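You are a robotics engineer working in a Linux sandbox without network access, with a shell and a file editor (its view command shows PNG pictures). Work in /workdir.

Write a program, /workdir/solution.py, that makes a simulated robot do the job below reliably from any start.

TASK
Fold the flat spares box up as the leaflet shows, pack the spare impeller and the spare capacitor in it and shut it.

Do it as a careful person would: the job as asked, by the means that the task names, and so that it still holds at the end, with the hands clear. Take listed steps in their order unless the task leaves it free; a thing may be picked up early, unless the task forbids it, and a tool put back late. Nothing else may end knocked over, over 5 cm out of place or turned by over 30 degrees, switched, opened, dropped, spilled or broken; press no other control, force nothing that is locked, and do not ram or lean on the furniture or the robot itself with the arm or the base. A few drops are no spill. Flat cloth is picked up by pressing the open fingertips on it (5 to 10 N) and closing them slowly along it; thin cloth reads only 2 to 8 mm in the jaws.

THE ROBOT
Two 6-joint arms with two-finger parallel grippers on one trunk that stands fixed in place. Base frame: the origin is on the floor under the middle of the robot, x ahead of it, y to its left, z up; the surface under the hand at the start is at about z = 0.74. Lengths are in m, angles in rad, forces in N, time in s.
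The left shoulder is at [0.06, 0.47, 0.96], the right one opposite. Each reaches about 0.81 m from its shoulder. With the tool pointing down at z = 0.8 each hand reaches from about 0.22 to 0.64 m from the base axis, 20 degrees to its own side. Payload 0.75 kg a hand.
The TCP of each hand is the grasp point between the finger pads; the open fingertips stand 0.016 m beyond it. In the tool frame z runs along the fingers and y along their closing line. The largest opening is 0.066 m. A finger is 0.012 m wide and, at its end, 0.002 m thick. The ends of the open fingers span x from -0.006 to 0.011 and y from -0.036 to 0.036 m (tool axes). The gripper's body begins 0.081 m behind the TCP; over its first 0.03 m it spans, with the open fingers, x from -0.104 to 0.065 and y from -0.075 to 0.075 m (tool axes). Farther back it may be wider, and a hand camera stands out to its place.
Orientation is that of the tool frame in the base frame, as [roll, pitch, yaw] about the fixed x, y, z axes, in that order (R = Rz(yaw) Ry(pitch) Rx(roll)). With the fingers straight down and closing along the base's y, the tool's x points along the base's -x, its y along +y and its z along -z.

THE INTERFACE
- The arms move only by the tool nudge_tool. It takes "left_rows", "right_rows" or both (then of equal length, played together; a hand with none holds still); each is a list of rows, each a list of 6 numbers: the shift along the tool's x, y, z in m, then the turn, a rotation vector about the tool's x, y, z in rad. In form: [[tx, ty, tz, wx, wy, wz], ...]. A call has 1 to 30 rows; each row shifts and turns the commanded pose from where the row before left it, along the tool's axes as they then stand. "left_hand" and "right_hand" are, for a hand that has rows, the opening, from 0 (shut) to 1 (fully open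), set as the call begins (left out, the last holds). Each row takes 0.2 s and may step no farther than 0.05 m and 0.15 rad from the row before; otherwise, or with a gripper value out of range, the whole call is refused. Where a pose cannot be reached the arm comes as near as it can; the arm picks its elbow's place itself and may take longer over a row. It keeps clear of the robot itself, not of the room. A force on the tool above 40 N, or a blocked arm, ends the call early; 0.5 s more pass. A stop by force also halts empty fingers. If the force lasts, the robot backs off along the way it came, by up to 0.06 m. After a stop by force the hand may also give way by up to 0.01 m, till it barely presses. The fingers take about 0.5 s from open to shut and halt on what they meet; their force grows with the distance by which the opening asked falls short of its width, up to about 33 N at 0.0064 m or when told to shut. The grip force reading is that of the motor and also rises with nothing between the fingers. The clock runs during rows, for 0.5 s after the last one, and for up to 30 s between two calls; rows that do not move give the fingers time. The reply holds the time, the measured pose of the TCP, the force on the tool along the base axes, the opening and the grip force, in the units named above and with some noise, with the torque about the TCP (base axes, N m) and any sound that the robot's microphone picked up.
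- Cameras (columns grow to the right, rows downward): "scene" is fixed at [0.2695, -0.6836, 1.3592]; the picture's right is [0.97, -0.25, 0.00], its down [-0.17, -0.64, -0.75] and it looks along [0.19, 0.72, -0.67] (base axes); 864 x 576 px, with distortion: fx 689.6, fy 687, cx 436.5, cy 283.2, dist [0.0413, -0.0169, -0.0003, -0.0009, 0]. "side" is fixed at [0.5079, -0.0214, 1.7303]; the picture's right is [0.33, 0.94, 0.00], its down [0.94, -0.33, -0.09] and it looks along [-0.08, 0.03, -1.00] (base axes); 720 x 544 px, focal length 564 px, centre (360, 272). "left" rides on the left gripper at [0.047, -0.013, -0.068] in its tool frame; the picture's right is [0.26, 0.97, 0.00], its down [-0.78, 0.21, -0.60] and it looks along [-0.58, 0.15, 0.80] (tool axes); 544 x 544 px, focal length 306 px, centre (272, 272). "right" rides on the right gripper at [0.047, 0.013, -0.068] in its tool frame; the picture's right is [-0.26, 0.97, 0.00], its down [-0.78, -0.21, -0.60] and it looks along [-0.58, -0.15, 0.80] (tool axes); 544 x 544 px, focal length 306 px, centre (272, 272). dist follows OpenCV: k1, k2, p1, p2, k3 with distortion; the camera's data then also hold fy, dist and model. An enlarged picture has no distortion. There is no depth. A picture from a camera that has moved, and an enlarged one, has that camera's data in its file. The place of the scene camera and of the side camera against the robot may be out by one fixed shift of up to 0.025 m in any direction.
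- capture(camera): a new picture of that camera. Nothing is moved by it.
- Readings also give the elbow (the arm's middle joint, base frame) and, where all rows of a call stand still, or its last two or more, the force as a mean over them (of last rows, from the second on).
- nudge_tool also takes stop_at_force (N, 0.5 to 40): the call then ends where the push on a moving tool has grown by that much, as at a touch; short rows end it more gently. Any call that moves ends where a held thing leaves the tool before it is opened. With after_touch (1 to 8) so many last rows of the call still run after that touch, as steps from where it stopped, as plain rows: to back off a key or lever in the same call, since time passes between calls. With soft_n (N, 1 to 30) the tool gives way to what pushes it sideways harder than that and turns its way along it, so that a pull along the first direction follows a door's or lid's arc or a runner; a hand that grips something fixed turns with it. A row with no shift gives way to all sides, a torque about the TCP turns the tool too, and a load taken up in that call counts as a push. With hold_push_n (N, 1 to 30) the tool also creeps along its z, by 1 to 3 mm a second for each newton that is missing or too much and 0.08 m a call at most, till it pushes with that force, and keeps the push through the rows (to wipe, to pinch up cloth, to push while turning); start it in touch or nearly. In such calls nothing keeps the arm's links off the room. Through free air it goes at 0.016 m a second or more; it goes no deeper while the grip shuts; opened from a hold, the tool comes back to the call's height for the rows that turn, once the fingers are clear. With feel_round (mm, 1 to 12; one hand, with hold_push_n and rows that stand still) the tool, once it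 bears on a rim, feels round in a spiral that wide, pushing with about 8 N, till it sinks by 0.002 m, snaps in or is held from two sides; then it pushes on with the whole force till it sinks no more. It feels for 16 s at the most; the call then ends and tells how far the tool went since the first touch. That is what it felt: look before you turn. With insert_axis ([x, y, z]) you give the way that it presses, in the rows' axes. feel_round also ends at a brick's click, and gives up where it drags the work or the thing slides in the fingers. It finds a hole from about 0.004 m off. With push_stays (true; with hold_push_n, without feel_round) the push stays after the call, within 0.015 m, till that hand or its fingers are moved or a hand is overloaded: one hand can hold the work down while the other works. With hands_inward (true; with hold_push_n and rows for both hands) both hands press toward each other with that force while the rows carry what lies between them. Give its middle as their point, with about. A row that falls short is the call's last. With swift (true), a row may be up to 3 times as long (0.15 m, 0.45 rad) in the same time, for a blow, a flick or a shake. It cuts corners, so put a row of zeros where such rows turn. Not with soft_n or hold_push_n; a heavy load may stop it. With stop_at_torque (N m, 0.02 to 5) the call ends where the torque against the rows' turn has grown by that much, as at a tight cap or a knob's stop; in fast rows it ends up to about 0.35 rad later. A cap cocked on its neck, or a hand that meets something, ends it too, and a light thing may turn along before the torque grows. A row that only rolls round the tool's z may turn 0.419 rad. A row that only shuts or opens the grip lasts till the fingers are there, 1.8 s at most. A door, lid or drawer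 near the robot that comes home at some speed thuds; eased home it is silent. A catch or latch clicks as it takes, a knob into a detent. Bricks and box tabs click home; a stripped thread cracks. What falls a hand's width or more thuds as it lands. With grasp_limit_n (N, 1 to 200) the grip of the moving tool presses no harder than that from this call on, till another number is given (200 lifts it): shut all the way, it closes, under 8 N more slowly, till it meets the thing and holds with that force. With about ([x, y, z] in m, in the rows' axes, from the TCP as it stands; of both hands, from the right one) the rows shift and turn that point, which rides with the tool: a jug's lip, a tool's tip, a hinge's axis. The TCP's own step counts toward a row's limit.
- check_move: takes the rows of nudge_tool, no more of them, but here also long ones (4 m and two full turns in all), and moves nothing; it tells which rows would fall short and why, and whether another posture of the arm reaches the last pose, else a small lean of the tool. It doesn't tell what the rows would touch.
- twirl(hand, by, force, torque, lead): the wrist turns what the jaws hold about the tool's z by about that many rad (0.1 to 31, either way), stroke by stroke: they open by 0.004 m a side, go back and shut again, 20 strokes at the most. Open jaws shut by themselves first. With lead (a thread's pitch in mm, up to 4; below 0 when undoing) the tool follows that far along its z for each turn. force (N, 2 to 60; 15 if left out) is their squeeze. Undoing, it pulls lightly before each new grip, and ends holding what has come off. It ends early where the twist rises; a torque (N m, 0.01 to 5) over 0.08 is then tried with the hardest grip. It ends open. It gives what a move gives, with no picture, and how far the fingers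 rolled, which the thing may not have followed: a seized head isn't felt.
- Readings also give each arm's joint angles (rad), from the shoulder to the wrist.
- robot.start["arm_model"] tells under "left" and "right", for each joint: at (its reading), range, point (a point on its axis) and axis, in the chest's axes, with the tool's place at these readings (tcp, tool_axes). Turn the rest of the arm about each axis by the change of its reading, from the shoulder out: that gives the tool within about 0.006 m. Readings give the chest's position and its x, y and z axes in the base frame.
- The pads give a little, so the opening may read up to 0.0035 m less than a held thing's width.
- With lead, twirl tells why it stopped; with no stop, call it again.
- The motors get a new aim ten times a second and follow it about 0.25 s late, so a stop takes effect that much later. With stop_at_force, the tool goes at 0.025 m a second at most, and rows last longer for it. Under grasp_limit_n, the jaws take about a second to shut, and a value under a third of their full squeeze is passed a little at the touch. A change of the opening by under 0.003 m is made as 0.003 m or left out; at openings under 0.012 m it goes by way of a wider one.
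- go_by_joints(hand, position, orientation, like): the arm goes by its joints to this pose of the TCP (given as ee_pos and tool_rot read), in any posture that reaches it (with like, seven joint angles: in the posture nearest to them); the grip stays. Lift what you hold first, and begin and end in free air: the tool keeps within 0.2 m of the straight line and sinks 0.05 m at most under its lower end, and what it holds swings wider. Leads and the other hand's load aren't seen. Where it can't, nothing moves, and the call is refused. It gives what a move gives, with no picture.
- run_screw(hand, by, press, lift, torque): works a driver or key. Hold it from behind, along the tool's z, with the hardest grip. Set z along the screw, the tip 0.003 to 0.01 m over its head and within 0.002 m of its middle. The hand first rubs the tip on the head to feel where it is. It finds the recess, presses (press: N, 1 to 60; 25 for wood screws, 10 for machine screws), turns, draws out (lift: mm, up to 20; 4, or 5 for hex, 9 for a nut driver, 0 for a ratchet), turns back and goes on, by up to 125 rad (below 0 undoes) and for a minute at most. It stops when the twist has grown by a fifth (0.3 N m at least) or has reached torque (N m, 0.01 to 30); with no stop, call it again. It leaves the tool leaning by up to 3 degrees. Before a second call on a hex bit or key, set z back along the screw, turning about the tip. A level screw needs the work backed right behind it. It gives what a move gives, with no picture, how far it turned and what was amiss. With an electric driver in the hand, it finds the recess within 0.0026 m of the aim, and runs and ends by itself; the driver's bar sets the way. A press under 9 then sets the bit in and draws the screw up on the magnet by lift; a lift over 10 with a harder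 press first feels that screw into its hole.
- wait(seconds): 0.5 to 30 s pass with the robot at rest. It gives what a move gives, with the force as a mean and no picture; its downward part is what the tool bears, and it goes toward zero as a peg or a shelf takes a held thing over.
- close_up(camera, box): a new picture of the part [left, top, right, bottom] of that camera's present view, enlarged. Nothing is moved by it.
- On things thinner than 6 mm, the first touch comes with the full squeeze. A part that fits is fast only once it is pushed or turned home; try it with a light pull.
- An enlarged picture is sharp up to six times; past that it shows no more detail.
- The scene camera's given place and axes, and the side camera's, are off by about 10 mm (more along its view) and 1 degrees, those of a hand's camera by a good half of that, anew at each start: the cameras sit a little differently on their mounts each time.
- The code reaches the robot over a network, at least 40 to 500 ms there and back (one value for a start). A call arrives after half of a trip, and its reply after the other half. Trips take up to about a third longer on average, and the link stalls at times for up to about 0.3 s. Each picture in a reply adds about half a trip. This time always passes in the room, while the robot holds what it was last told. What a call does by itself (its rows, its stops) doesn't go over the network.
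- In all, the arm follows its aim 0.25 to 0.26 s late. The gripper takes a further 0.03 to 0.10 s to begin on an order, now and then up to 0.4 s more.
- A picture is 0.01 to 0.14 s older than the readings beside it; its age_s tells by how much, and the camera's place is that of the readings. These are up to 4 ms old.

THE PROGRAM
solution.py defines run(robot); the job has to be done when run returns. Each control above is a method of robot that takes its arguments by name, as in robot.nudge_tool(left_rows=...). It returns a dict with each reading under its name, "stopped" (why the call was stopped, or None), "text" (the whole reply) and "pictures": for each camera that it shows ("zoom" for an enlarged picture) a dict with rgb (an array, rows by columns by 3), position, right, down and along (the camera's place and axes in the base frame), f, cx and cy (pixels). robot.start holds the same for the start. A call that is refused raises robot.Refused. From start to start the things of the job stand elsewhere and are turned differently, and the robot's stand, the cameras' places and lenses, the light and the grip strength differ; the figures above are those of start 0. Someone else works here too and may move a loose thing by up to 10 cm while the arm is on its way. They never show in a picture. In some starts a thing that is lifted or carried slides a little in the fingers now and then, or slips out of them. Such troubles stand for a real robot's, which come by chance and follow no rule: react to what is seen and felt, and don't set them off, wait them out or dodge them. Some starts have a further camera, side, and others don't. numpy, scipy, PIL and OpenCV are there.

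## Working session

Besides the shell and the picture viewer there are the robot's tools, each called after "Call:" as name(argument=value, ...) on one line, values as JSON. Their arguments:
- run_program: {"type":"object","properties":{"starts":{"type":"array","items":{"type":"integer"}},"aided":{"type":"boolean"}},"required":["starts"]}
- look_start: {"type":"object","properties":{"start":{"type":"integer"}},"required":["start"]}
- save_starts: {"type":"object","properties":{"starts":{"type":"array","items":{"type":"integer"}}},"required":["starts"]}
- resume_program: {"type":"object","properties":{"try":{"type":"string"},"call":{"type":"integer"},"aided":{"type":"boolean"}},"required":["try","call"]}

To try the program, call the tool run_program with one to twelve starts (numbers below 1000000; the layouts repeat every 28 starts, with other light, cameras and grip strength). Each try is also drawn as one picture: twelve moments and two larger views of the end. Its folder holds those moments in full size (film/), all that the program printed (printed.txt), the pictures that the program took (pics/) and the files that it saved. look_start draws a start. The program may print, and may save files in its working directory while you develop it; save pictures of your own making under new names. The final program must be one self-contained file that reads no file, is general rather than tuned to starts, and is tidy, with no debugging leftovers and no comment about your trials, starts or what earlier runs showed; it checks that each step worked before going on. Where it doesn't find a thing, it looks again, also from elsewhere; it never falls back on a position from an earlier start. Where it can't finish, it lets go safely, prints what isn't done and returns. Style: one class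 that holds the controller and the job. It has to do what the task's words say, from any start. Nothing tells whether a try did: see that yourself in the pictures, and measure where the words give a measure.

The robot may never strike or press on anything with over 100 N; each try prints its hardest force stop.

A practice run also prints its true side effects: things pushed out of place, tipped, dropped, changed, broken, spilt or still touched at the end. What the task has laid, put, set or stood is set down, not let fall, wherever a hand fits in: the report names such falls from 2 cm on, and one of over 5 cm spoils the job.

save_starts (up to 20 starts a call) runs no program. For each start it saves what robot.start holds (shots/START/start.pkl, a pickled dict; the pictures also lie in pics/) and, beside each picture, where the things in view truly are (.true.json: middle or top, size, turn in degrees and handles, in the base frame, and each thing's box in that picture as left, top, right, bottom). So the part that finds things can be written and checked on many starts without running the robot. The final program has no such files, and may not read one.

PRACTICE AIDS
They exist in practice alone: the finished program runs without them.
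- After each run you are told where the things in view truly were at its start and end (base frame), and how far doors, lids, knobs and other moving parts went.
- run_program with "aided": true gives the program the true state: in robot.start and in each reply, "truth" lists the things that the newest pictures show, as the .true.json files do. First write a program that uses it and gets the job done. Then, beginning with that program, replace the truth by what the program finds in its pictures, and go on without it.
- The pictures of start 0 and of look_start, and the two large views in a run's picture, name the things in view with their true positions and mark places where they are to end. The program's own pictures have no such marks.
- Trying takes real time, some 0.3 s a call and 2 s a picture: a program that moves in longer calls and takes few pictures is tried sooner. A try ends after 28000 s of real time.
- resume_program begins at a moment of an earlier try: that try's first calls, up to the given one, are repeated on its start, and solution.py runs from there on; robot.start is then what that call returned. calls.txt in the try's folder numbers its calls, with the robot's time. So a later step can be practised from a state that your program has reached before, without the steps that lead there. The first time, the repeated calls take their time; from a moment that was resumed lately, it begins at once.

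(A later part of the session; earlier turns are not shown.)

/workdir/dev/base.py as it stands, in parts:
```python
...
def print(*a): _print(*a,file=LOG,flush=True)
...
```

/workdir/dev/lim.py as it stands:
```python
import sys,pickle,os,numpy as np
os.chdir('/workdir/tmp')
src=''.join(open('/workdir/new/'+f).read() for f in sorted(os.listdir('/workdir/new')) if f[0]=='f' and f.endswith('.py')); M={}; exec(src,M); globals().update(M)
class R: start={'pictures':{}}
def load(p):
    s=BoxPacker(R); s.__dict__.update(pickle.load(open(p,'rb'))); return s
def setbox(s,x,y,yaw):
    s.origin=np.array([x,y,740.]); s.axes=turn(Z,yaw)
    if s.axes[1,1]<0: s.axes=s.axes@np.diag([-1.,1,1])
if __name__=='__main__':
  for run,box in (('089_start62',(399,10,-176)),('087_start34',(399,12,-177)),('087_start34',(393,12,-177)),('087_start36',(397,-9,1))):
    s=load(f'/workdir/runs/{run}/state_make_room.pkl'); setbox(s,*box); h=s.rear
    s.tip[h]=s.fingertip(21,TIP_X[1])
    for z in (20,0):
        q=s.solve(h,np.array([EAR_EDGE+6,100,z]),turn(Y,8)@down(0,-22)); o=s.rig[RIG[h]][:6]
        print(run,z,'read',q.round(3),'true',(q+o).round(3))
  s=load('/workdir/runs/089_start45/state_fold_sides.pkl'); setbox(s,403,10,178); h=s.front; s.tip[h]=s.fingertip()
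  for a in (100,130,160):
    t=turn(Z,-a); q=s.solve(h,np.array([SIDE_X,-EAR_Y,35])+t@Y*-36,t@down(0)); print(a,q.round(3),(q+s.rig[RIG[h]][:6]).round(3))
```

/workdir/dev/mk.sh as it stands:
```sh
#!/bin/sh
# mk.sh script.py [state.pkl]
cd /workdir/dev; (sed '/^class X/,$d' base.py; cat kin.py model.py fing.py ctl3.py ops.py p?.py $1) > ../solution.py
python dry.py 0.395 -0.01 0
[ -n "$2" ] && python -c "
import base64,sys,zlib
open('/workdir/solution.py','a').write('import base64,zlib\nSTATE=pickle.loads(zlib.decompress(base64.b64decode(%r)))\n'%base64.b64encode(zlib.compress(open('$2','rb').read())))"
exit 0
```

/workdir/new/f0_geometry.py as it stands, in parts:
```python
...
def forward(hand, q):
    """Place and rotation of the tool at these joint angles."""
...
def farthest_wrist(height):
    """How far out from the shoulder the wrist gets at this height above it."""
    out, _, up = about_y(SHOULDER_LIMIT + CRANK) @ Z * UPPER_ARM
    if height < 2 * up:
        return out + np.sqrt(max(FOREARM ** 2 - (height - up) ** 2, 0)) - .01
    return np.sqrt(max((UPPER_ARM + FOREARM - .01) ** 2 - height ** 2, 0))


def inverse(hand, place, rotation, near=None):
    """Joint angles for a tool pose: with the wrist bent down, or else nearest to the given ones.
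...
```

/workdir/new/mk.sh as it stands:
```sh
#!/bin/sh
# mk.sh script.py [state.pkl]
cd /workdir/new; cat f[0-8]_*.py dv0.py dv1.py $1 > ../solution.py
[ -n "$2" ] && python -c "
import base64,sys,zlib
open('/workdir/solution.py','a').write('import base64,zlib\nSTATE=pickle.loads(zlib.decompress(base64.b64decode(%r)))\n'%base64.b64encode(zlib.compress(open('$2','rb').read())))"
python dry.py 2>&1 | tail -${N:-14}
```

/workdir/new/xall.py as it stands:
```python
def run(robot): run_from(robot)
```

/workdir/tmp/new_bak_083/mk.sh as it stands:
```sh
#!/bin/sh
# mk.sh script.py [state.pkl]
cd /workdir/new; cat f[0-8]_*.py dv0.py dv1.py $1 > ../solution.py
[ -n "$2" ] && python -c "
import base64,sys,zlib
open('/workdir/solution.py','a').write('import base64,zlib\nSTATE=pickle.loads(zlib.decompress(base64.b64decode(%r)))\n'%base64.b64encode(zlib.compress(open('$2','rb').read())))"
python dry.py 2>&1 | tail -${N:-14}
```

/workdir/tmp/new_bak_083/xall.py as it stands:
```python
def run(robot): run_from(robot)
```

```bash
cd /workdir/new; ./mk.sh xall.py | tail -2; python - <<'E'
import sys; sys.path.insert(0,'/workdir/dev')
from lim import *
rng=np.random.default_rng(0); worst=0; n=0
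for _ in range(4000):
    q=rng.uniform([-1,-.5,.25,-2,.3,-2],[1,1.199,2.4,2,2,2]); p,R_=forward('right',q)
    r=inverse('right',p,R_,q); e=np.linalg.norm(forward('right',r)[0]-p); worst=max(worst,e); n+=e>.05
print(worst,n)
for h in (-150,-50,0,50,100,105,106,110,200,300): print(h,round(farthest_wrist(h),1),round(np.sqrt(605.9**2-h*h),1))
E
```

```text
 
time 841
1.7353542628454474e-12 0
-150 522.4 587.0
-50 583.2 603.8
0 596.7 605.9
50 601.3 603.8
100 597.6 597.6
105 596.8 596.7
106 596.6 596.6
110 595.9 595.8
200 572.0 571.9
300 526.5 526.4
```

Call:
run_program(starts=[62,45,57,58,61,63,64,66], aided=true)

```text
start 62: the program ran to its end; ended at 1108 s after 607 calls; force stops 0; side effects: none; picture: runs/090_start62/film.png
truly, at the start (base frame, m): flat spares box middle [0.483, -0.005, 0.741], turned -170.0 degrees; spare impeller middle [0.42, -0.425, 0.752], turned -51.0 degrees; flat spares box inside top [0.483, -0.007, 0.743], turned -170.0 degrees; spare capacitor middle [0.519, 0.259, 0.752], turned -82.0 degrees; flat spares box right lid wing middle [0.407, -0.219, 0.741], turned to 0.0 degrees (shut 90.0, open 0.0); flat spares box right front ear middle [0.348, 0.076, 0.741], turned to -0.0 degrees (shut 90.0, open 0.0); flat spares box right back ear middle [0.381, -0.124, 0.741], turned to 0.0 degrees (shut 90.0, open 0.0); flat spares box lid middle [0.515, -0.198, 0.741], turned to 0.0 degrees (shut 90.0, open 0.0); flat spares box wall top middle [0.462, 0.12, 0.741], turned to -0.0 degrees (shut 90.0, open 0.0); flat spares box inner wall middle [0.458, 0.146, 0.741], turned to 0.0 degrees (shut 90.0, open 0.0); flat spares box front wall middle [0.466, 0.094, 0.741], turned to -0.0 degrees (shut 90.0, open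 0.0); flat spares box back wall middle [0.5, -0.104, 0.741], turned to -0.0 degrees (shut 90.0, open 0.0); flat spares box right side middle [0.365, -0.025, 0.741], turned to 0.0 degrees (shut 90.0, open 0.0); flat spares box lid flap middle [0.53, -0.287, 0.741], turned to 0.0 degrees (shut 90.0, open 0.0); flat spares box left lid wing middle [0.624, -0.183, 0.741], turned to 0.0 degrees (shut 90.0, open 0.0); flat spares box left back ear middle [0.618, -0.084, 0.741], turned to 0.0 degrees (shut 90.0, open 0.0)
truly, at the end (base frame, m): flat spares box middle [0.395, 0.09, 0.741], turned -178.0 degrees; spare impeller middle [0.367, 0.092, 0.755], turned 134.0 degrees; flat spares box inside top [0.395, 0.088, 0.743], turned -178.0 degrees; spare capacitor middle [0.45, 0.093, 0.755], turned -178.0 degrees; flat spares box wall top middle [0.392, 0.163, 0.789], turned to 86.6 degrees (shut 90.0, open 0.0); flat spares box right front ear middle [0.325, 0.161, 0.765], turned to 89.6 degrees (shut 90.0, open 0.0); flat spares box front wall middle [0.392, 0.167, 0.765], turned to 89.4 degrees (shut 90.0, open 0.0); flat spares box inner wall middle [0.393, 0.159, 0.766], turned to 92.5 degrees (shut 90.0, open 0.0); flat spares box lid flap middle [0.393, 0.155, 0.765], turned to 85.4 degrees (shut 90.0, open 0.0); flat spares box left front ear middle [0.46, 0.165, 0.765], turned to 89.6 degrees (shut 90.0, open 0.0); flat spares box lid middle [0.395, 0.083, 0.786], turned to 94.2 degrees (shut 90.0, open 0.0); flat spares box right side middle [0.298, 0.087, 0.765], turned to 89.7 degrees (shut 90.0, open 0.0); flat spares box right lid wing middle [0.304, 0.082, 0.768], turned to 94.8 degrees (shut 90.0, open 0.0); flat spares box left lid wing middle [0.484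, 0.088, 0.769], turned to 99.3 degrees (shut 90.0, open 0.0); flat spares box left side middle [0.491, 0.093, 0.765], turned to 89.5 degrees (shut 90.0, open 0.0); flat spares box right back ear middle [0.327, 0.014, 0.765], turned to 89.5 degrees (shut 90.0, open 0.0)
truly, parts that move: flat spares box right lid wing turns from 90 (shut) to 0 (open) degrees: 0 at the start, 0 to 161 on the way, 94.8 at the end; flat spares box right front ear turns from 90 (shut) to 0 (open) degrees: -0 at the start, -68.8 to 159.9 on the way, 89.6 at the end; flat spares box right back ear turns from 90 (shut) to 0 (open) degrees: 0 at the start, -68.7 to 159.4 on the way, 89.5 at the end; flat spares box lid turns from 90 (shut) to 0 (open) degrees: 0 at the start, -0.6 to 94.2 on the way, 94.2 at the end; flat spares box wall top turns from 90 (shut) to 0 (open) degrees: -0 at the start, -0 to 98.6 on the way, 86.6 at the end; flat spares box inner wall turns from 90 (shut) to 0 (open) degrees: 0 at the start, 0 to 109.4 on the way, 92.5 at the end; flat spares box front wall turns from 90 (shut) to 0 (open) degrees: -0 at the start, -0.2 to 90.7 on the way, 89.4 at the end; flat spares box back wall turns from 90 (shut) to 0 (open) degrees: -0 at the start, -1 to 90.5 on the way, 87.5 at the end
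The box is folded, packed and shut.

start 45: the program ran to its end; ended at 928 s after 578 calls; force stops 0; side effects: none; picture: runs/090_start45/film.png
truly, at the start (base frame, m): flat spares box middle [0.374, 0.154, 0.741], turned 151.0 degrees; spare impeller middle [0.396, -0.276, 0.752], turned 127.0 degrees; flat spares box inside top [0.373, 0.153, 0.743], turned 151.0 degrees; spare capacitor middle [0.564, 0.296, 0.752], turned -162.0 degrees; flat spares box left lid wing middle [0.375, -0.073, 0.741], turned to 0.0 degrees (shut 90.0, open 0.0); flat spares box lid middle [0.28, -0.017, 0.741], turned to -0.0 degrees (shut 90.0, open 0.0); flat spares box left back ear middle [0.431, 0.009, 0.741], turned to 0.0 degrees (shut 90.0, open 0.0); flat spares box back wall middle [0.326, 0.066, 0.741], turned to -0.0 degrees (shut 90.0, open 0.0); flat spares box lid flap middle [0.236, -0.096, 0.741], turned to 0.0 degrees (shut 90.0, open 0.0); flat spares box wall top middle [0.436, 0.265, 0.741], turned to -0.0 degrees (shut 90.0, open 0.0); flat spares box inner wall middle [0.449, 0.288, 0.741], turned to 0.0 degrees (shut 90.0, open 0.0); flat spares box front wall middle [0.423, 0.242, 0.741], turned to -0.0 degrees (shut 90.0, open 0.0); flat spares box right front ear middle [0.319, 0.302, 0.741], turned to -0.0 degrees (shut 90.0, open 0.0); flat spares box right lid wing middle [0.182, 0.034, 0.741], turned to 0.0 degrees (shut 90.0, open 0.0); flat spares box left side middle [0.479, 0.096, 0.741], turned to 0.0 degrees (shut 90.0, open 0.0); flat spares box right side middle [0.269, 0.212, 0.741], turned to 0.0 degrees (shut 90.0, open 0.0)
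truly, at the end (base frame, m): flat spares box middle [0.399, 0.078, 0.741], turned -179.0 degrees; spare impeller middle [0.372, 0.082, 0.755], turned 137.0 degrees; flat spares box inside top [0.399, 0.076, 0.743], turned -179.0 degrees; flat spares box wall top middle [0.398, 0.151, 0.789], turned to 88.2 degrees (shut 90.0, open 0.0); flat spares box right front ear middle [0.331, 0.15, 0.765], turned to 89.6 degrees (shut 90.0, open 0.0); flat spares box front wall middle [0.398, 0.155, 0.765], turned to 89.4 degrees (shut 90.0, open 0.0); flat spares box inner wall middle [0.398, 0.147, 0.766], turned to 91.0 degrees (shut 90.0, open 0.0); flat spares box lid flap middle [0.399, 0.143, 0.764], turned to 85.1 degrees (shut 90.0, open 0.0); flat spares box left front ear middle [0.466, 0.152, 0.765], turned to 89.6 degrees (shut 90.0, open 0.0); flat spares box lid middle [0.399, 0.071, 0.786], turned to 94.6 degrees (shut 90.0, open 0.0); flat spares box right side middle [0.302, 0.077, 0.765], turned to 89.6 degrees (shut 90.0, open 0.0); flat spares box right lid wing middle [0.308, 0.072, 0.768], turned to 94.0 degrees (shut 90.0, open 0.0); flat spares box left lid wing middle [0.488, 0.074, 0.768], turned to 99.6 degrees (shut 90.0, open 0.0); flat spares box left side middle [0.496, 0.079, 0.765], turned to 89.6 degrees (shut 90.0, open 0.0); flat spares box right back ear middle [0.33, 0.004, 0.765], turned to 89.4 degrees (shut 90.0, open 0.0); flat spares box back wall middle [0.4, 0.0, 0.765], turned to 87.5 degrees (shut 90.0, open 0.0)
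truly, parts that move: flat spares box left lid wing turns from 90 (shut) to 0 (open) degrees: 0 at the start, 0 to 172 on the way, 99.6 at the end; flat spares box lid turns from 90 (shut) to 0 (open) degrees: -0 at the start, -0.6 to 94.6 on the way, 94.6 at the end; flat spares box left back ear turns from 90 (shut) to 0 (open) degrees: 0 at the start, -74.7 to 157.9 on the way, 89.4 at the end; flat spares box back wall turns from 90 (shut) to 0 (open) degrees: -0 at the start, -0.9 to 90.5 on the way, 87.5 at the end; flat spares box lid flap turns from 90 (shut) to 0 (open) degrees: 0 at the start, 0 to 109.6 on the way, 85.1 at the end; flat spares box wall top turns from 90 (shut) to 0 (open) degrees: -0 at the start, -0 to 98.7 on the way, 88.2 at the end; flat spares box inner wall turns from 90 (shut) to 0 (open) degrees: 0 at the start, 0 to 109.4 on the way, 91 at the end; flat spares box front wall turns from 90 (shut) to 0 (open) degrees: -0 at the start, -0.1 to 90.8 on the way, 89.4 at the end
The box is folded, packed and shut.

start 57: the program ran to its end; ended at 1207 s after 748 calls; force stops 0; side effects: none; picture: runs/090_start57/film.png
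truly, at the start (base frame, m): flat spares box middle [0.464, -0.022, 0.741], turned -12.0 degrees; spare impeller middle [0.411, -0.302, 0.752], turned 77.0 degrees; flat spares box inside top [0.464, -0.021, 0.743], turned -12.0 degrees; spare capacitor middle [0.381, 0.312, 0.752], turned 75.0 degrees; flat spares box left front ear middle [0.325, -0.097, 0.741], turned to -0.0 degrees (shut 90.0, open 0.0); flat spares box wall top middle [0.437, -0.146, 0.741], turned to -0.0 degrees (shut 90.0, open 0.0); flat spares box inner wall middle [0.431, -0.172, 0.741], turned to 0.0 degrees (shut 90.0, open 0.0); flat spares box front wall middle [0.442, -0.12, 0.741], turned to -0.0 degrees (shut 90.0, open 0.0); flat spares box left side middle [0.347, 0.004, 0.741], turned to 0.0 degrees (shut 90.0, open 0.0); flat spares box left back ear middle [0.368, 0.101, 0.741], turned to 0.0 degrees (shut 90.0, open 0.0); flat spares box left lid wing middle [0.399, 0.195, 0.741], turned to 0.0 degrees (shut 90.0, open 0.0); flat spares box right front ear middle [0.559, -0.148, 0.741], turned to -0.0 degrees (shut 90.0, open 0.0); flat spares box back wall middle [0.485, 0.076, 0.741], turned to -0.0 degrees (shut 90.0, open 0.0); flat spares box right side middle [0.581, -0.048, 0.741], turned to 0.0 degrees (shut 90.0, open 0.0); flat spares box lid middle [0.506, 0.168, 0.741], turned to 0.0 degrees (shut 90.0, open 0.0); flat spares box right back ear middle [0.602, 0.049, 0.741], turned to 0.0 degrees (shut 90.0, open 0.0)
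truly, at the end (base frame, m): flat spares box middle [0.393, -0.086, 0.741], turned 0.0 degrees; flat spares box inside top [0.393, -0.084, 0.743], turned 0.0 degrees; flat spares box wall top middle [0.393, -0.16, 0.789], turned to 86.4 degrees (shut 90.0, open 0.0); flat spares box front wall middle [0.393, -0.163, 0.765], turned to 89.4 degrees (shut 90.0, open 0.0); flat spares box inner wall middle [0.393, -0.156, 0.766], turned to 92.7 degrees (shut 90.0, open 0.0); flat spares box lid flap middle [0.393, -0.151, 0.764], turned to 84.9 degrees (shut 90.0, open 0.0); flat spares box lid middle [0.393, -0.079, 0.786], turned to 94.7 degrees (shut 90.0, open 0.0); flat spares box left side middle [0.296, -0.086, 0.765], turned to 89.8 degrees (shut 90.0, open 0.0); flat spares box left lid wing middle [0.303, -0.082, 0.768], turned to 96.5 degrees (shut 90.0, open 0.0); flat spares box right lid wing middle [0.482, -0.081, 0.768], turned to 98.4 degrees (shut 90.0, open 0.0); flat spares box right side middle [0.489, -0.086, 0.765], turned to 89.6 degrees (shut 90.0, open 0.0); flat spares box left back ear middle [0.323, -0.013, 0.765], turned to 89.4 degrees (shut 90.0, open 0.0); flat spares box back wall middle [0.393, -0.009, 0.765], turned to 87.5 degrees (shut 90.0, open 0.0)
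truly, parts that move: flat spares box left front ear turns from 90 (shut) to 0 (open) degrees: -0 at the start, -51.4 to 160 on the way, 89.6 at the end; flat spares box wall top turns from 90 (shut) to 0 (open) degrees: -0 at the start, -0 to 98.9 on the way, 86.4 at the end; flat spares box inner wall turns from 90 (shut) to 0 (open) degrees: 0 at the start, 0 to 109.5 on the way, 92.7 at the end; flat spares box front wall turns from 90 (shut) to 0 (open) degrees: -0 at the start, -0.1 to 90.8 on the way, 89.4 at the end; flat spares box left side turns from 90 (shut) to 0 (open) degrees: 0 at the start, -0.9 to 152.4 on the way, 89.8 at the end; flat spares box left back ear turns from 90 (shut) to 0 (open) degrees: 0 at the start, -51.4 to 159.4 on the way, 89.4 at the end; flat spares box left lid wing turns from 90 (shut) to 0 (open) degrees: 0 at the start, 0 to 165 on the way, 96.5 at the end; flat spares box right front ear turns from 90 (shut) to 0 (open) degrees: -0 at the start, -72.8 to 158 on the way, 89.6 at the end
Stopped: the lid would not stay shut. Not done: shutting the lid.

start 58: the program ran to its end; ended at 950 s after 579 calls; force stops 0; side effects: none; picture: runs/090_start58/film.png
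truly, at the start (base frame, m): flat spares box middle [0.444, -0.095, 0.741], turned 13.0 degrees; spare impeller middle [0.573, -0.442, 0.752], turned -121.0 degrees; flat spares box inside top [0.444, -0.093, 0.743], turned 13.0 degrees; spare capacitor middle [0.424, 0.295, 0.752], turned 20.0 degrees; flat spares box left front ear middle [0.351, -0.222, 0.741], turned to -0.0 degrees (shut 90.0, open 0.0); flat spares box left side middle [0.327, -0.123, 0.741], turned to 0.0 degrees (shut 90.0, open 0.0); flat spares box front wall middle [0.467, -0.193, 0.741], turned to -0.0 degrees (shut 90.0, open 0.0); flat spares box wall top middle [0.474, -0.219, 0.741], turned to -0.0 degrees (shut 90.0, open 0.0); flat spares box inner wall middle [0.48, -0.245, 0.741], turned to 0.0 degrees (shut 90.0, open 0.0); flat spares box left lid wing middle [0.292, 0.073, 0.741], turned to 0.0 degrees (shut 90.0, open 0.0); flat spares box lid middle [0.4, 0.095, 0.741], turned to 0.0 degrees (shut 90.0, open 0.0); flat spares box back wall middle [0.421, 0.002, 0.741], turned to -0.0 degrees (shut 90.0, open 0.0); flat spares box left back ear middle [0.305, -0.026, 0.741], turned to 0.0 degrees (shut 90.0, open 0.0); flat spares box lid flap middle [0.379, 0.183, 0.741], turned to 0.0 degrees (shut 90.0, open 0.0); flat spares box right lid wing middle [0.506, 0.123, 0.741], turned to 0.0 degrees (shut 90.0, open 0.0); flat spares box right front ear middle [0.585, -0.167, 0.741], turned to -0.0 degrees (shut 90.0, open 0.0)
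truly, at the end (base frame, m): flat spares box middle [0.389, -0.09, 0.741], turned -1.0 degrees; flat spares box inside top [0.389, -0.088, 0.743], turned -1.0 degrees; spare capacitor middle [0.33, -0.092, 0.755], turned 179.0 degrees; flat spares box wall top middle [0.388, -0.164, 0.789], turned to 86.2 degrees (shut 90.0, open 0.0); flat spares box left front ear middle [0.321, -0.162, 0.765], turned to 89.6 degrees (shut 90.0, open 0.0); flat spares box front wall middle [0.388, -0.167, 0.765], turned to 89.4 degrees (shut 90.0, open 0.0); flat spares box inner wall middle [0.388, -0.16, 0.766], turned to 92.9 degrees (shut 90.0, open 0.0); flat spares box lid flap middle [0.388, -0.155, 0.765], turned to 85.4 degrees (shut 90.0, open 0.0); flat spares box right front ear middle [0.456, -0.164, 0.765], turned to 89.6 degrees (shut 90.0, open 0.0); flat spares box lid middle [0.389, -0.083, 0.786], turned to 94.3 degrees (shut 90.0, open 0.0); flat spares box left side middle [0.292, -0.089, 0.765], turned to 89.5 degrees (shut 90.0, open 0.0); flat spares box left lid wing middle [0.299, -0.084, 0.768], turned to 94.0 degrees (shut 90.0, open 0.0); flat spares box right lid wing middle [0.478, -0.087, 0.769], turned to 100.3 degrees (shut 90.0, open 0.0); flat spares box right side middle [0.486, -0.091, 0.765], turned to 89.5 degrees (shut 90.0, open 0.0); flat spares box left back ear middle [0.32, -0.015, 0.765], turned to 89.4 degrees (shut 90.0, open 0.0); flat spares box back wall middle [0.39, -0.012, 0.765], turned to 87.5 degrees (shut 90.0, open 0.0)
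truly, parts that move: flat spares box left front ear turns from 90 (shut) to 0 (open) degrees: -0 at the start, -51.3 to 160.3 on the way, 89.6 at the end; flat spares box left side turns from 90 (shut) to 0 (open) degrees: 0 at the start, -0.4 to 152.4 on the way, 89.5 at the end; flat spares box front wall turns from 90 (shut) to 0 (open) degrees: -0 at the start, -0 to 90.6 on the way, 89.4 at the end; flat spares box wall top turns from 90 (shut) to 0 (open) degrees: -0 at the start, -0 to 98.6 on the way, 86.2 at the end; flat spares box inner wall turns from 90 (shut) to 0 (open) degrees: 0 at the start, 0 to 109.2 on the way, 92.9 at the end; flat spares box left lid wing turns from 90 (shut) to 0 (open) degrees: 0 at the start, 0 to 162.6 on the way, 94 at the end; flat spares box lid turns from 90 (shut) to 0 (open) degrees: 0 at the start, -0.6 to 94.3 on the way, 94.3 at the end; flat spares box back wall turns from 90 (shut) to 0 (open) degrees: -0 at the start, -1.5 to 90.5 on the way, 87.5 at the end
The box is folded, packed and shut.

start 61: the program ran to its end; ended at 927 s after 580 calls; force stops 0; side effects: none; picture: runs/090_start61/film.png
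truly, at the start (base frame, m): flat spares box middle [0.387, -0.017, 0.741], turned -14.0 degrees; spare impeller middle [0.534, -0.287, 0.752], turned -124.0 degrees; flat spares box inside top [0.387, -0.015, 0.743], turned -14.0 degrees; spare capacitor middle [0.41, 0.456, 0.752], turned 113.0 degrees; flat spares box front wall middle [0.362, -0.114, 0.741], turned to -0.0 degrees (shut 90.0, open 0.0); flat spares box wall top middle [0.355, -0.14, 0.741], turned to -0.0 degrees (shut 90.0, open 0.0); flat spares box inner wall middle [0.349, -0.166, 0.741], turned to 0.0 degrees (shut 90.0, open 0.0); flat spares box right front ear middle [0.478, -0.146, 0.741], turned to -0.0 degrees (shut 90.0, open 0.0); flat spares box right side middle [0.503, -0.047, 0.741], turned to 0.0 degrees (shut 90.0, open 0.0); flat spares box left front ear middle [0.245, -0.087, 0.741], turned to -0.0 degrees (shut 90.0, open 0.0); flat spares box left side middle [0.27, 0.012, 0.741], turned to 0.0 degrees (shut 90.0, open 0.0); flat spares box back wall middle [0.411, 0.08, 0.741], turned to -0.0 degrees (shut 90.0, open 0.0); flat spares box left lid wing middle [0.329, 0.202, 0.741], turned to 0.0 degrees (shut 90.0, open 0.0); flat spares box left back ear middle [0.295, 0.109, 0.741], turned to 0.0 degrees (shut 90.0, open 0.0); flat spares box right back ear middle [0.527, 0.05, 0.741], turned to 0.0 degrees (shut 90.0, open 0.0); flat spares box lid middle [0.435, 0.172, 0.741], turned to 0.0 degrees (shut 90.0, open 0.0)
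truly, at the end (base frame, m): flat spares box middle [0.393, -0.083, 0.741], turned -1.0 degrees; spare impeller middle [0.416, -0.089, 0.755], turned -119.0 degrees; spare capacitor middle [0.334, -0.081, 0.755], turned 180.0 degrees; flat spares box wall top middle [0.392, -0.157, 0.789], turned to 86.5 degrees (shut 90.0, open 0.0); flat spares box left front ear middle [0.325, -0.156, 0.765], turned to 89.6 degrees (shut 90.0, open 0.0); flat spares box front wall middle [0.392, -0.16, 0.765], turned to 89.4 degrees (shut 90.0, open 0.0); flat spares box inner wall middle [0.392, -0.153, 0.766], turned to 92.6 degrees (shut 90.0, open 0.0); flat spares box lid flap middle [0.392, -0.148, 0.765], turned to 85.6 degrees (shut 90.0, open 0.0); flat spares box right front ear middle [0.46, -0.157, 0.765], turned to 89.6 degrees (shut 90.0, open 0.0); flat spares box lid middle [0.393, -0.076, 0.787], turned to 94.1 degrees (shut 90.0, open 0.0); flat spares box left side middle [0.297, -0.082, 0.765], turned to 89.6 degrees (shut 90.0, open 0.0); flat spares box left lid wing middle [0.303, -0.078, 0.769], turned to 95.5 degrees (shut 90.0, open 0.0); flat spares box right lid wing middle [0.482, -0.08, 0.769], turned to 99.7 degrees (shut 90.0, open 0.0); flat spares box right side middle [0.49, -0.084, 0.765], turned to 89.5 degrees (shut 90.0, open 0.0); flat spares box left back ear middle [0.324, -0.009, 0.765], turned to 89.4 degrees (shut 90.0, open 0.0); flat spares box back wall middle [0.394, -0.006, 0.765], turned to 87.5 degrees (shut 90.0, open 0.0)
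truly, parts that move: flat spares box front wall turns from 90 (shut) to 0 (open) degrees: -0 at the start, -0.1 to 90.6 on the way, 89.4 at the end; flat spares box wall top turns from 90 (shut) to 0 (open) degrees: -0 at the start, -0 to 98.7 on the way, 86.5 at the end; flat spares box inner wall turns from 90 (shut) to 0 (open) degrees: 0 at the start, 0 to 109.4 on the way, 92.6 at the end; flat spares box right front ear turns from 90 (shut) to 0 (open) degrees: -0 at the start, -68.5 to 156.7 on the way, 89.6 at the end; flat spares box right side turns from 90 (shut) to 0 (open) degrees: 0 at the start, -0.4 to 157.6 on the way, 89.5 at the end; flat spares box left front ear turns from 90 (shut) to 0 (open) degrees: -0 at the start, -64.5 to 158.7 on the way, 89.6 at the end; flat spares box left side turns from 90 (shut) to 0 (open) degrees: 0 at the start, -1 to 156.4 on the way, 89.6 at the end; flat spares box back wall turns from 90 (shut) to 0 (open) degrees: -0 at the start, -1.7 to 90.5 on the way, 87.5 at the end
The box is folded, packed and shut.

start 63: the program ran to its end; ended at 946 s after 577 calls; force stops 0; side effects: none; picture: runs/090_start63/film.png
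truly, at the start (base frame, m): flat spares box middle [0.376, -0.051, 0.741], turned 12.0 degrees; spare impeller middle [0.489, -0.36, 0.752], turned 1.0 degrees; flat spares box inside top [0.376, -0.05, 0.743], turned 12.0 degrees; spare capacitor middle [0.451, 0.333, 0.752], turned -134.0 degrees; flat spares box right lid wing middle [0.443, 0.165, 0.741], turned to 0.0 degrees (shut 90.0, open 0.0); flat spares box lid middle [0.336, 0.14, 0.741], turned to 0.0 degrees (shut 90.0, open 0.0); flat spares box back wall middle [0.356, 0.047, 0.741], turned to -0.0 degrees (shut 90.0, open 0.0); flat spares box right back ear middle [0.473, 0.071, 0.741], turned to 0.0 degrees (shut 90.0, open 0.0); flat spares box lid flap middle [0.318, 0.228, 0.741], turned to 0.0 degrees (shut 90.0, open 0.0); flat spares box left lid wing middle [0.228, 0.12, 0.741], turned to 0.0 degrees (shut 90.0, open 0.0); flat spares box right side middle [0.494, -0.027, 0.741], turned to 0.0 degrees (shut 90.0, open 0.0); flat spares box left back ear middle [0.238, 0.022, 0.741], turned to 0.0 degrees (shut 90.0, open 0.0); flat spares box left front ear middle [0.279, -0.176, 0.741], turned to -0.0 degrees (shut 90.0, open 0.0); flat spares box front wall middle [0.397, -0.15, 0.741], turned to -0.0 degrees (shut 90.0, open 0.0); flat spares box wall top middle [0.402, -0.176, 0.741], turned to -0.0 degrees (shut 90.0, open 0.0); flat spares box left side middle [0.258, -0.076, 0.741], turned to 0.0 degrees (shut 90.0, open 0.0)
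truly, at the end (base frame, m): flat spares box middle [0.384, -0.089, 0.741], turned -2.0 degrees; spare impeller middle [0.408, -0.088, 0.755], turned 3.0 degrees; flat spares box inside top [0.384, -0.088, 0.743], turned -2.0 degrees; spare capacitor middle [0.326, -0.089, 0.755], turned -2.0 degrees; flat spares box wall top middle [0.382, -0.163, 0.789], turned to 87.4 degrees (shut 90.0, open 0.0); flat spares box left front ear middle [0.314, -0.161, 0.765], turned to 89.6 degrees (shut 90.0, open 0.0); flat spares box front wall middle [0.382, -0.166, 0.765], turned to 89.4 degrees (shut 90.0, open 0.0); flat spares box inner wall middle [0.382, -0.159, 0.766], turned to 92.5 degrees (shut 90.0, open 0.0); flat spares box lid flap middle [0.382, -0.155, 0.765], turned to 84.4 degrees (shut 90.0, open 0.0); flat spares box right front ear middle [0.449, -0.165, 0.765], turned to 89.6 degrees (shut 90.0, open 0.0); flat spares box lid middle [0.384, -0.082, 0.786], turned to 94.4 degrees (shut 90.0, open 0.0); flat spares box left side middle [0.287, -0.086, 0.765], turned to 89.5 degrees (shut 90.0, open 0.0); flat spares box left lid wing middle [0.294, -0.082, 0.768], turned to 95.0 degrees (shut 90.0, open 0.0); flat spares box right lid wing middle [0.473, -0.087, 0.768], turned to 100.4 degrees (shut 90.0, open 0.0); flat spares box right side middle [0.481, -0.092, 0.765], turned to 89.5 degrees (shut 90.0, open 0.0); flat spares box left back ear middle [0.316, -0.014, 0.765], turned to 89.4 degrees (shut 90.0, open 0.0)
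truly, parts that move: flat spares box right lid wing turns from 90 (shut) to 0 (open) degrees: 0 at the start, 0 to 172 on the way, 100.4 at the end; flat spares box lid turns from 90 (shut) to 0 (open) degrees: 0 at the start, -0.7 to 94.4 on the way, 94.4 at the end; flat spares box back wall turns from 90 (shut) to 0 (open) degrees: -0 at the start, -1 to 90.5 on the way, 87.5 at the end; flat spares box right back ear turns from 90 (shut) to 0 (open) degrees: 0 at the start, -67.9 to 155.9 on the way, 89.4 at the end; flat spares box lid flap turns from 90 (shut) to 0 (open) degrees: 0 at the start, 0 to 109.4 on the way, 84.4 at the end; flat spares box left lid wing turns from 90 (shut) to 0 (open) degrees: 0 at the start, 0 to 164.4 on the way, 95 at the end; flat spares box right side turns from 90 (shut) to 0 (open) degrees: 0 at the start, -0.2 to 157.5 on the way, 89.5 at the end; flat spares box left back ear turns from 90 (shut) to 0 (open) degrees: 0 at the start, -54.7 to 159 on the way, 89.4 at the end
The box is folded, packed and shut.

start 64: the program ran to its end; ended at 1117 s after 588 calls; force stops 0; side effects: none; picture: runs/090_start64/film.png
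truly, at the start (base frame, m): flat spares box middle [0.382, -0.096, 0.741], turned -17.0 degrees; spare impeller middle [0.52, -0.403, 0.752], turned -5.0 degrees; flat spares box inside top [0.383, -0.094, 0.743], turned -17.0 degrees; spare capacitor middle [0.372, 0.267, 0.752], turned -88.0 degrees; flat spares box inner wall middle [0.337, -0.242, 0.741], turned to 0.0 degrees (shut 90.0, open 0.0); flat spares box wall top middle [0.345, -0.217, 0.741], turned to -0.0 degrees (shut 90.0, open 0.0); flat spares box right front ear middle [0.466, -0.229, 0.741], turned to -0.0 degrees (shut 90.0, open 0.0); flat spares box left back ear middle [0.297, 0.035, 0.741], turned to 0.0 degrees (shut 90.0, open 0.0); flat spares box front wall middle [0.352, -0.191, 0.741], turned to -0.0 degrees (shut 90.0, open 0.0); flat spares box left side middle [0.267, -0.06, 0.741], turned to 0.0 degrees (shut 90.0, open 0.0); flat spares box left lid wing middle [0.336, 0.126, 0.741], turned to 0.0 degrees (shut 90.0, open 0.0); flat spares box back wall middle [0.412, 0.0, 0.741], turned to -0.0 degrees (shut 90.0, open 0.0); flat spares box lid middle [0.44, 0.091, 0.741], turned to 0.0 degrees (shut 90.0, open 0.0); flat spares box right side middle [0.497, -0.131, 0.741], turned to 0.0 degrees (shut 90.0, open 0.0); flat spares box left front ear middle [0.237, -0.158, 0.741], turned to -0.0 degrees (shut 90.0, open 0.0); flat spares box lid flap middle [0.467, 0.177, 0.741], turned to 0.0 degrees (shut 90.0, open 0.0)
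truly, at the end (base frame, m): flat spares box middle [0.395, -0.087, 0.741], turned 0.0 degrees; spare impeller middle [0.425, -0.087, 0.755], turned -8.0 degrees; flat spares box inside top [0.395, -0.085, 0.743], turned 0.0 degrees; spare capacitor middle [0.337, -0.087, 0.755], turned 0.0 degrees; flat spares box wall top middle [0.395, -0.16, 0.789], turned to 86.2 degrees (shut 90.0, open 0.0); flat spares box left front ear middle [0.327, -0.16, 0.765], turned to 89.6 degrees (shut 90.0, open 0.0); flat spares box front wall middle [0.395, -0.163, 0.765], turned to 89.4 degrees (shut 90.0, open 0.0); flat spares box inner wall middle [0.395, -0.156, 0.766], turned to 93.0 degrees (shut 90.0, open 0.0); flat spares box lid flap middle [0.395, -0.152, 0.766], turned to 85.9 degrees (shut 90.0, open 0.0); flat spares box right front ear middle [0.462, -0.16, 0.765], turned to 89.6 degrees (shut 90.0, open 0.0); flat spares box lid middle [0.395, -0.08, 0.787], turned to 93.8 degrees (shut 90.0, open 0.0); flat spares box left side middle [0.298, -0.086, 0.765], turned to 89.4 degrees (shut 90.0, open 0.0); flat spares box left lid wing middle [0.304, -0.082, 0.769], turned to 93.9 degrees (shut 90.0, open 0.0); flat spares box right lid wing middle [0.484, -0.082, 0.769], turned to 100.6 degrees (shut 90.0, open 0.0); flat spares box right side middle [0.492, -0.087, 0.765], turned to 89.4 degrees (shut 90.0, open 0.0); flat spares box left back ear middle [0.325, -0.013, 0.765], turned to 89.4 degrees (shut 90.0, open 0.0)
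truly, parts that move: flat spares box inner wall turns from 90 (shut) to 0 (open) degrees: 0 at the start, 0 to 109.2 on the way, 93 at the end; flat spares box wall top turns from 90 (shut) to 0 (open) degrees: -0 at the start, -0 to 98.6 on the way, 86.2 at the end; flat spares box right front ear turns from 90 (shut) to 0 (open) degrees: -0 at the start, -69.5 to 157.9 on the way, 89.6 at the end; flat spares box left back ear turns from 90 (shut) to 0 (open) degrees: 0 at the start, -62.4 to 159.4 on the way, 89.4 at the end; flat spares box front wall turns from 90 (shut) to 0 (open) degrees: -0 at the start, -0 to 90.7 on the way, 89.4 at the end; flat spares box left side turns from 90 (shut) to 0 (open) degrees: 0 at the start, -0.6 to 155.7 on the way, 89.4 at the end; flat spares box left lid wing turns from 90 (shut) to 0 (open) degrees: 0 at the start, 0 to 161.7 on the way, 93.9 at the end; flat spares box back wall turns from 90 (shut) to 0 (open) degrees: -0 at the start, -2.1 to 90.5 on the way, 87.4 at the end
The box is folded, packed and shut.

start 66: the program ran to its end; ended at 927 s after 583 calls; force stops 0; side effects: none; picture: runs/090_start66/film.png
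truly, at the start (base frame, m): flat spares box middle [0.435, -0.127, 0.741], turned 16.0 degrees; spare impeller middle [0.487, -0.409, 0.752], turned 177.0 degrees; flat spares box inside top [0.435, -0.125, 0.743], turned 16.0 degrees; spare capacitor middle [0.385, 0.246, 0.752], turned 114.0 degrees; flat spares box lid middle [0.383, 0.061, 0.741], turned to 0.0 degrees (shut 90.0, open 0.0); flat spares box left lid wing middle [0.276, 0.034, 0.741], turned to 0.0 degrees (shut 90.0, open 0.0); flat spares box back wall middle [0.408, -0.03, 0.741], turned to -0.0 degrees (shut 90.0, open 0.0); flat spares box left back ear middle [0.293, -0.063, 0.741], turned to 0.0 degrees (shut 90.0, open 0.0); flat spares box lid flap middle [0.358, 0.148, 0.741], turned to 0.0 degrees (shut 90.0, open 0.0); flat spares box right lid wing middle [0.488, 0.094, 0.741], turned to 0.0 degrees (shut 90.0, open 0.0); flat spares box right back ear middle [0.524, 0.001, 0.741], turned to 0.0 degrees (shut 90.0, open 0.0); flat spares box left side middle [0.32, -0.159, 0.741], turned to 0.0 degrees (shut 90.0, open 0.0); flat spares box left front ear middle [0.347, -0.258, 0.741], turned to -0.0 degrees (shut 90.0, open 0.0); flat spares box right side middle [0.551, -0.095, 0.741], turned to 0.0 degrees (shut 90.0, open 0.0); flat spares box front wall middle [0.462, -0.224, 0.741], turned to -0.0 degrees (shut 90.0, open 0.0); flat spares box wall top middle [0.469, -0.249, 0.741], turned to -0.0 degrees (shut 90.0, open 0.0)
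truly, at the end (base frame, m): flat spares box middle [0.396, -0.085, 0.741], turned 0.0 degrees; flat spares box inside top [0.396, -0.084, 0.743], turned 0.0 degrees; spare capacitor middle [0.335, -0.088, 0.755], turned -180.0 degrees; flat spares box wall top middle [0.396, -0.159, 0.789], turned to 86.2 degrees (shut 90.0, open 0.0); flat spares box left front ear middle [0.328, -0.158, 0.765], turned to 89.6 degrees (shut 90.0, open 0.0); flat spares box front wall middle [0.396, -0.162, 0.765], turned to 89.4 degrees (shut 90.0, open 0.0); flat spares box lid flap middle [0.396, -0.151, 0.765], turned to 85.4 degrees (shut 90.0, open 0.0); flat spares box right front ear middle [0.463, -0.159, 0.765], turned to 89.6 degrees (shut 90.0, open 0.0); flat spares box lid middle [0.397, -0.078, 0.786], turned to 94.3 degrees (shut 90.0, open 0.0); flat spares box left side middle [0.3, -0.085, 0.765], turned to 89.7 degrees (shut 90.0, open 0.0); flat spares box left lid wing middle [0.306, -0.08, 0.768], turned to 95.2 degrees (shut 90.0, open 0.0); flat spares box right lid wing middle [0.486, -0.082, 0.768], turned to 98.4 degrees (shut 90.0, open 0.0); flat spares box right side middle [0.493, -0.086, 0.765], turned to 89.5 degrees (shut 90.0, open 0.0); flat spares box left back ear middle [0.327, -0.011, 0.765], turned to 89.4 degrees (shut 90.0, open 0.0); flat spares box back wall middle [0.397, -0.008, 0.765], turned to 87.5 degrees (shut 90.0, open 0.0); flat spares box right back ear middle [0.467, -0.013, 0.765], turned to 89.4 degrees (shut 90.0, open 0.0)
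truly, parts that move: flat spares box lid turns from 90 (shut) to 0 (open) degrees: 0 at the start, -0.7 to 94.3 on the way, 94.3 at the end; flat spares box left lid wing turns from 90 (shut) to 0 (open) degrees: 0 at the start, 0 to 163.3 on the way, 95.2 at the end; flat spares box back wall turns from 90 (shut) to 0 (open) degrees: -0 at the start, -1.4 to 90.5 on the way, 87.5 at the end; flat spares box left back ear turns from 90 (shut) to 0 (open) degrees: 0 at the start, -60.1 to 160.6 on the way, 89.4 at the end; flat spares box lid flap turns from 90 (shut) to 0 (open) degrees: 0 at the start, 0 to 109.8 on the way, 85.4 at the end; flat spares box right lid wing turns from 90 (shut) to 0 (open) degrees: 0 at the start, 0 to 171.1 on the way, 98.4 at the end; flat spares box right back ear turns from 90 (shut) to 0 (open) degrees: 0 at the start, -67 to 157.8 on the way, 89.4 at the end; flat spares box left side turns from 90 (shut) to 0 (open) degrees: 0 at the start, -0.3 to 155.1 on the way, 89.7 at the end
The box is folded, packed and shut.
```

```bash
cd /workdir; awk '/DONE pack_spares/{f=1} f' runs/090_start57/log.txt | grep "see\|GIVE\|STOP\|press_lid_f:[0-9]* [lr]" | cut -c1-200 | head -36; ls runs/090_start57/*.pkl | grep see; cat dev/seev.py | head -30
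```

```text
  see approach:4 545 ok 0/0 39/40 227/256 265/274 moved 0,0 err 3,-4 0.8 ear-=98(90) | 
  see shift_tray:9 553 ok 0/15 35/35 197/198 241/247 moved -2,0 err 1,-4 0.4 ear-=98(90) |  @392,-76,741 0 0 rel -1,4
  see approach:4 559 ok 0/0 118/145 187/188 254/259 moved -1,0 err 0,-4 0.3 ear-=98(90) |  @392,-76,741 0 0 rel 0,4
  see tuck_lid_in:13 583 ok 43/43 34/34 190/191 161/165 moved 0,-10 err -1,-4 0.6 side-=94(90) ear-=98(90) back=87(87) lid=91(93) |  @393,-86,741 0 0 rel 0,4
  see tuck_lid_in:13 583 ok 53/75 34/34 121/165 107/159 moved 0,-9 err -1,-4 0.6 side-=94(90) ear-=98(90) back=47(87) lid=34(93) flap=61(87) |  @393,-86,741 0 0 rel 1,4
  see approach:4 588 ok 41/41 141/148 182/183 109/110 moved 0,0 err 0,-4 0.6 side-=94(90) ear-=98(90) |  @393,-86,741 0 0 rel 0,4
press_lid_f:4 r -2,-48,56 e-2,0,2 F1,2,4 g66.0/0 | 
press_lid_f:9 r -3,-48,54 e-3,0,3 F2,2,5 g66.0/0 | 
press_lid_f:9 r -3,-49,50 e-3,-1,2 F1,0,5 g66.0/0 | 
press_lid_f:9 r -3,-48,49 e-3,0,2 F2,1,5 g66.0/0 | 
press_lid_f:9 r -3,-49,48 e-3,-1,2 F-1,0,5 g66.0/0 | 
  see press_lid_f:14 601 ok 43/43 210/220 124/125 163/171 moved 1,1 err 1,-3 0.6 ear-=98(90) back=87(88) lid=89(94) |  @393,-86,741 0 0 rel -1,3
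  see press_lid_f:14 601 FAIL 34/42 145/264 74/133 80/206 moved 0,0 err 0,-4 0.6 side-=94(90) ear-=98(90) back=51(88) lid=48(94) flap=58(86) |  @393,-86,741 0 0 rel 0,4
  see approach:4 606 ok 43/43 136/141 183/184 106/111 moved -2,-1 err 0,-4 0.6 side-=94(90) ear-=98(90) lid=90(94) | 
press_lid_f:4 r -3,-48,56 e-3,0,2 F1,3,4 g66.0/0 | 
press_lid_f:9 r -3,-48,53 e-3,0,2 F1,2,4 g66.0/0 | 
press_lid_f:9 r -3,-48,50 e-3,0,2 F2,2,3 g66.0/0 | 
press_lid_f:9 r -3,-49,48 e-3,-1,1 F1,1,3 g66.0/0 | 
  see press_lid_f:14 618 ok 47/47 255/265 116/116 164/179 moved 1,0 err 0,-4 0.6 side-=95(90) ear-=98(90) back=87(88) lid=88(94) | 
  see press_lid_f:14 618 FAIL 35/49 151/270 70/108 106/163 moved 0,0 err 0,-4 0.6 side-=94(90) ear-=98(90) back=51(88) lid=48(94) flap=58(85) | 
  see approach:4 623 ok 48/48 136/142 182/183 110/116 moved -1,0 err -1,-4 0.6 side-=94(90) ear-=98(90) lid=90(94) | 
press_lid_f:4 r -3,-49,56 e-3,-1,2 F3,2,4 g66.0/0 | 
press_lid_f:9 r -3,-49,53 e-3,-1,2 F3,2,4 g66.0/0 | 
press_lid_f:9 r -4,-50,49 e-4,-2,1 F0,0,3 g66.0/0 | 
press_lid_f:9 r -4,-50,49 e-4,-2,2 F-1,-2,4 g66.0/0 | 
  see press_lid_f:14 635 ok 48/48 254/266 117/118 162/179 moved 1,0 err 0,-4 0.6 side-=95(90) ear-=98(90) back=87(88) lid=88(94) | 
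  see press_lid_f:14 635 FAIL 38/55 151/266 70/110 108/187 moved 0,0 err -1,-4 0.6 side-=94(90) ear-=98(90) back=51(88) lid=48(94) flap=58(85) | 
  see approach:4 640 ok 48/48 141/147 183/185 113/114 moved -1,0 err -1,-4 0.6 side-=94(90) ear-=98(90) lid=90(94) |  @393,-86,741 0 0 rel 1,4
press_lid_f:4 r -4,-49,55 e-4,-1,1 F0,-1,4 g66.0/0 | 
press_lid_f:9 r -3,-49,52 e-3,-1,1 F-1,0,3 g66.0/0 | 
press_lid_f:9 r -3,-49,47 e-3,-1,-1 F-2,-1,3 g66.0/0 | 
  see press_lid_f:14 651 ok 50/50 250/265 118/119 165/181 moved 1,0 err 0,-4 0.6 side-=94(90) ear-=98(90) back=87(88) lid=88(95) |  @393,-86,741 0 0 rel 0,4
  see press_lid_f:14 651 FAIL 41/57 145/261 70/109 106/167 moved 0,0 err -1,-4 0.6 side-=94(90) ear-=98(90) back=51(88) lid=48(95) flap=58(85) |  @393,-86,741 0 0 rel 1,4
GIVE UP RuntimeError('the lid would not stay shut')
  see persist:6 663 FAIL 0/0 34/34 127/127 223/225 moved 0,0 err 0,-4 0.6 side+=90(90) side-=94(90) ear-=98(90) rear-=92(89) ear+=92(90) rear+=93(89) front=90(89) top=88(86) inner=90(93) back=87(88) l
  see persist:6 667 FAIL 0/0 44/44 154/154 299/300 moved 0,0 err 0,-4 0.6 side+=90(90) side-=94(90) ear-=98(90) rear-=92(89) ear+=92(90) rear+=93(89) front=90(89) top=88(86) inner=90(93) back=87(88) l
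runs/090_start57/see197.pkl
runs/090_start57/see601.pkl
runs/090_start57/see618.pkl
runs/090_start57/see635.pkl
runs/090_start57/see651.pkl
runs/090_start57/see663.pkl
runs/090_start57/see667.pkl
runs/090_start57/see691.pkl
runs/090_start57/see707.pkl
runs/090_start57/see723.pkl
runs/090_start57/see739.pkl
"""seev.py see.pkl : refit and draw fitted (green), missed (red), off (yellow) edge samples."""
import sys,glob,pickle,numpy as np
from PIL import Image
exec(''.join(open(f).read() for f in sorted(glob.glob('/workdir/new/f[0-8]_*.py'))))
class R: pass
r=R(); r.start=pickle.load(open('/workdir/shots/5/start.pkl','rb')); s=BoxPacker(r)
views,s.origin,s.axes,s.angles,s.rig,creases,T=pickle.load(open(sys.argv[1],'rb')); s.table=s.origin[2]
for v in views: v['slack']=np.zeros(6)
s.fits=lambda v:True
print(s.track(views,creases,0),[(v['fitted'],v['tested']) for v in views],s.origin)
ims=[]
for v in views:
    k=800/v['rgb'].shape[1]; im=cv2.resize(v['rgb'],None,fx=k,fy=k); idx,px,n,_=s.outline(v); i2,t,_=s.match(v,2.5); d=dict(zip(i2,t))
    us=sample(v['usable'],px[:,None]+np.linspace(-3.5,3.5,7)[:,None]*n[:,None]).min(1,initial=1)>.5
    for i,p,u in zip(idx,px,us):
        c=(0,0,255) if not u else (255,0,0) if i not in d else (0,255,0) if np.linalg.norm(d[i]-p)<1.5 else (255,255,0)
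        cv2.circle(im,tuple(((p+.5)*k).astype(int)),2,c,-1)
    ims.append(np.pad(im,((0,800-im.shape[0]),(0,0),(0,0))) if im.shape[0]<=800 else im[:800])
while len(ims)<4: ims.append(0*ims[0])
Image.fromarray(np.vstack([np.hstack(ims[:2]),np.hstack(ims[2:4])])).save('/workdir/tmp/m.png')
```

```bash
cd /workdir; awk '/GIVE UP/{f=1} f' runs/090_start57/log.txt | grep "see\|GIVE" | cut -c1-100 | head -24; for d in runs/08[79]* runs/090*; do grep "see press_lid_f" $d/log.txt | grep " ok " | head -1 | grep -o "back=.*lid=[0-9()]*" ; done | sort | uniq -c; python dev/seev.py runs/090_start57/see618.pkl >/dev/null; python - <<'E'
import pickle
v=pickle.load(open('/workdir/runs/090_start57/see618.pkl','rb'))
v=list(v); v[3].update(back=87.,lid=88.,flap=86.); v[5]={k:2. for k in v[3]}; v[5].update(back=4.,lid=4.)
pickle.dump(v,open('/workdir/tmp/s57.pkl','wb'))
E
python dev/seev.py tmp/s57.pkl
```

```text
GIVE UP RuntimeError('the lid would not stay shut')
  see persist:6 663 FAIL 0/0 34/34 127/127 223/225 moved 0,0 err 0,-4 0.6 side+=90(90) side-=94(90) 
  see persist:6 667 FAIL 0/0 44/44 154/154 299/300 moved 0,0 err 0,-4 0.6 side+=90(90) side-=94(90) 
  see persist:6 675 ok 46/58 244/255 263/264 300/301 moved 0,-1 err 1,-5 0.6 side+=93(90) side-=93(9
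  see approach:4 680 ok 0/0 150/163 182/183 135/149 moved -1,0 err 0,-4 0.6 side-=95(90) ear-=98(90)
  see press_lid_f:14 691 ok 0/0 280/297 116/117 197/215 moved 1,0 err 0,-4 0.6 side-=95(90) ear-=98(
  see press_lid_f:14 691 FAIL 0/0 139/250 68/102 127/178 moved 0,0 err 0,-4 0.6 side-=95(90) ear-=98
  see approach:4 696 ok 0/0 162/171 181/182 138/151 moved -1,0 err -1,-4 0.6 side-=95(90) ear-=98(90
  see press_lid_f:14 707 ok 0/0 302/316 126/127 205/222 moved 1,0 err 0,-5 0.6 side-=95(90) ear-=98(
  see press_lid_f:14 707 FAIL 0/0 139/252 72/104 131/188 moved 0,0 err -1,-4 0.6 side-=95(90) ear-=9
  see approach:4 712 ok 0/0 164/175 190/191 147/156 moved 0,0 err 0,-4 0.6 side-=95(90) ear-=98(90) 
  see press_lid_f:14 723 ok 0/0 297/309 120/121 203/222 moved 0,0 err 0,-4 0.6 side-=95(90) ear-=98(
  see press_lid_f:14 723 FAIL 0/0 142/253 68/105 135/212 moved 0,0 err 0,-4 0.6 side-=95(90) ear-=98
  see approach:4 728 ok 0/0 167/174 182/183 133/142 moved -1,0 err -1,-4 0.6 side-=95(90) ear-=98(90
  see press_lid_f:14 739 ok 0/0 286/302 120/121 202/220 moved 1,0 err 0,-4 0.6 side-=95(90) ear-=98(
  see press_lid_f:14 739 FAIL 0/0 141/257 65/97 135/186 moved 0,0 err -1,-4 0.6 side-=95(90) ear-=98
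GIVE UP RuntimeError('the lid would not stay shut')
      1 back=86(88) lid=94(94)
      1 back=86(88) lid=96(94)
      1 back=87(87) lid=91(94)
      2 back=87(87) lid=92(94)
      1 back=87(88) lid=89(94)
      3 back=87(88) lid=90(94)
      1 back=87(88) lid=91(94)
      2 back=87(88) lid=92(94)
      1 back=87(88) lid=93(94)
      2 back=88(88) lid=90(94)
      2 back=88(88) lid=91(94)
      1 back=88(88) lid=91(95)
      2 back=88(88) lid=92(94)
      3 back=88(88) lid=93(94)
      2 back=88(88) lid=93(95)
True [(np.int64(48), np.int64(48)), (np.int64(260), np.int64(272)), (np.int64(115), np.int64(116)), (np.int64(162), np.int64(176))] [393.06319335 -90.01017715 738.47866203]
```

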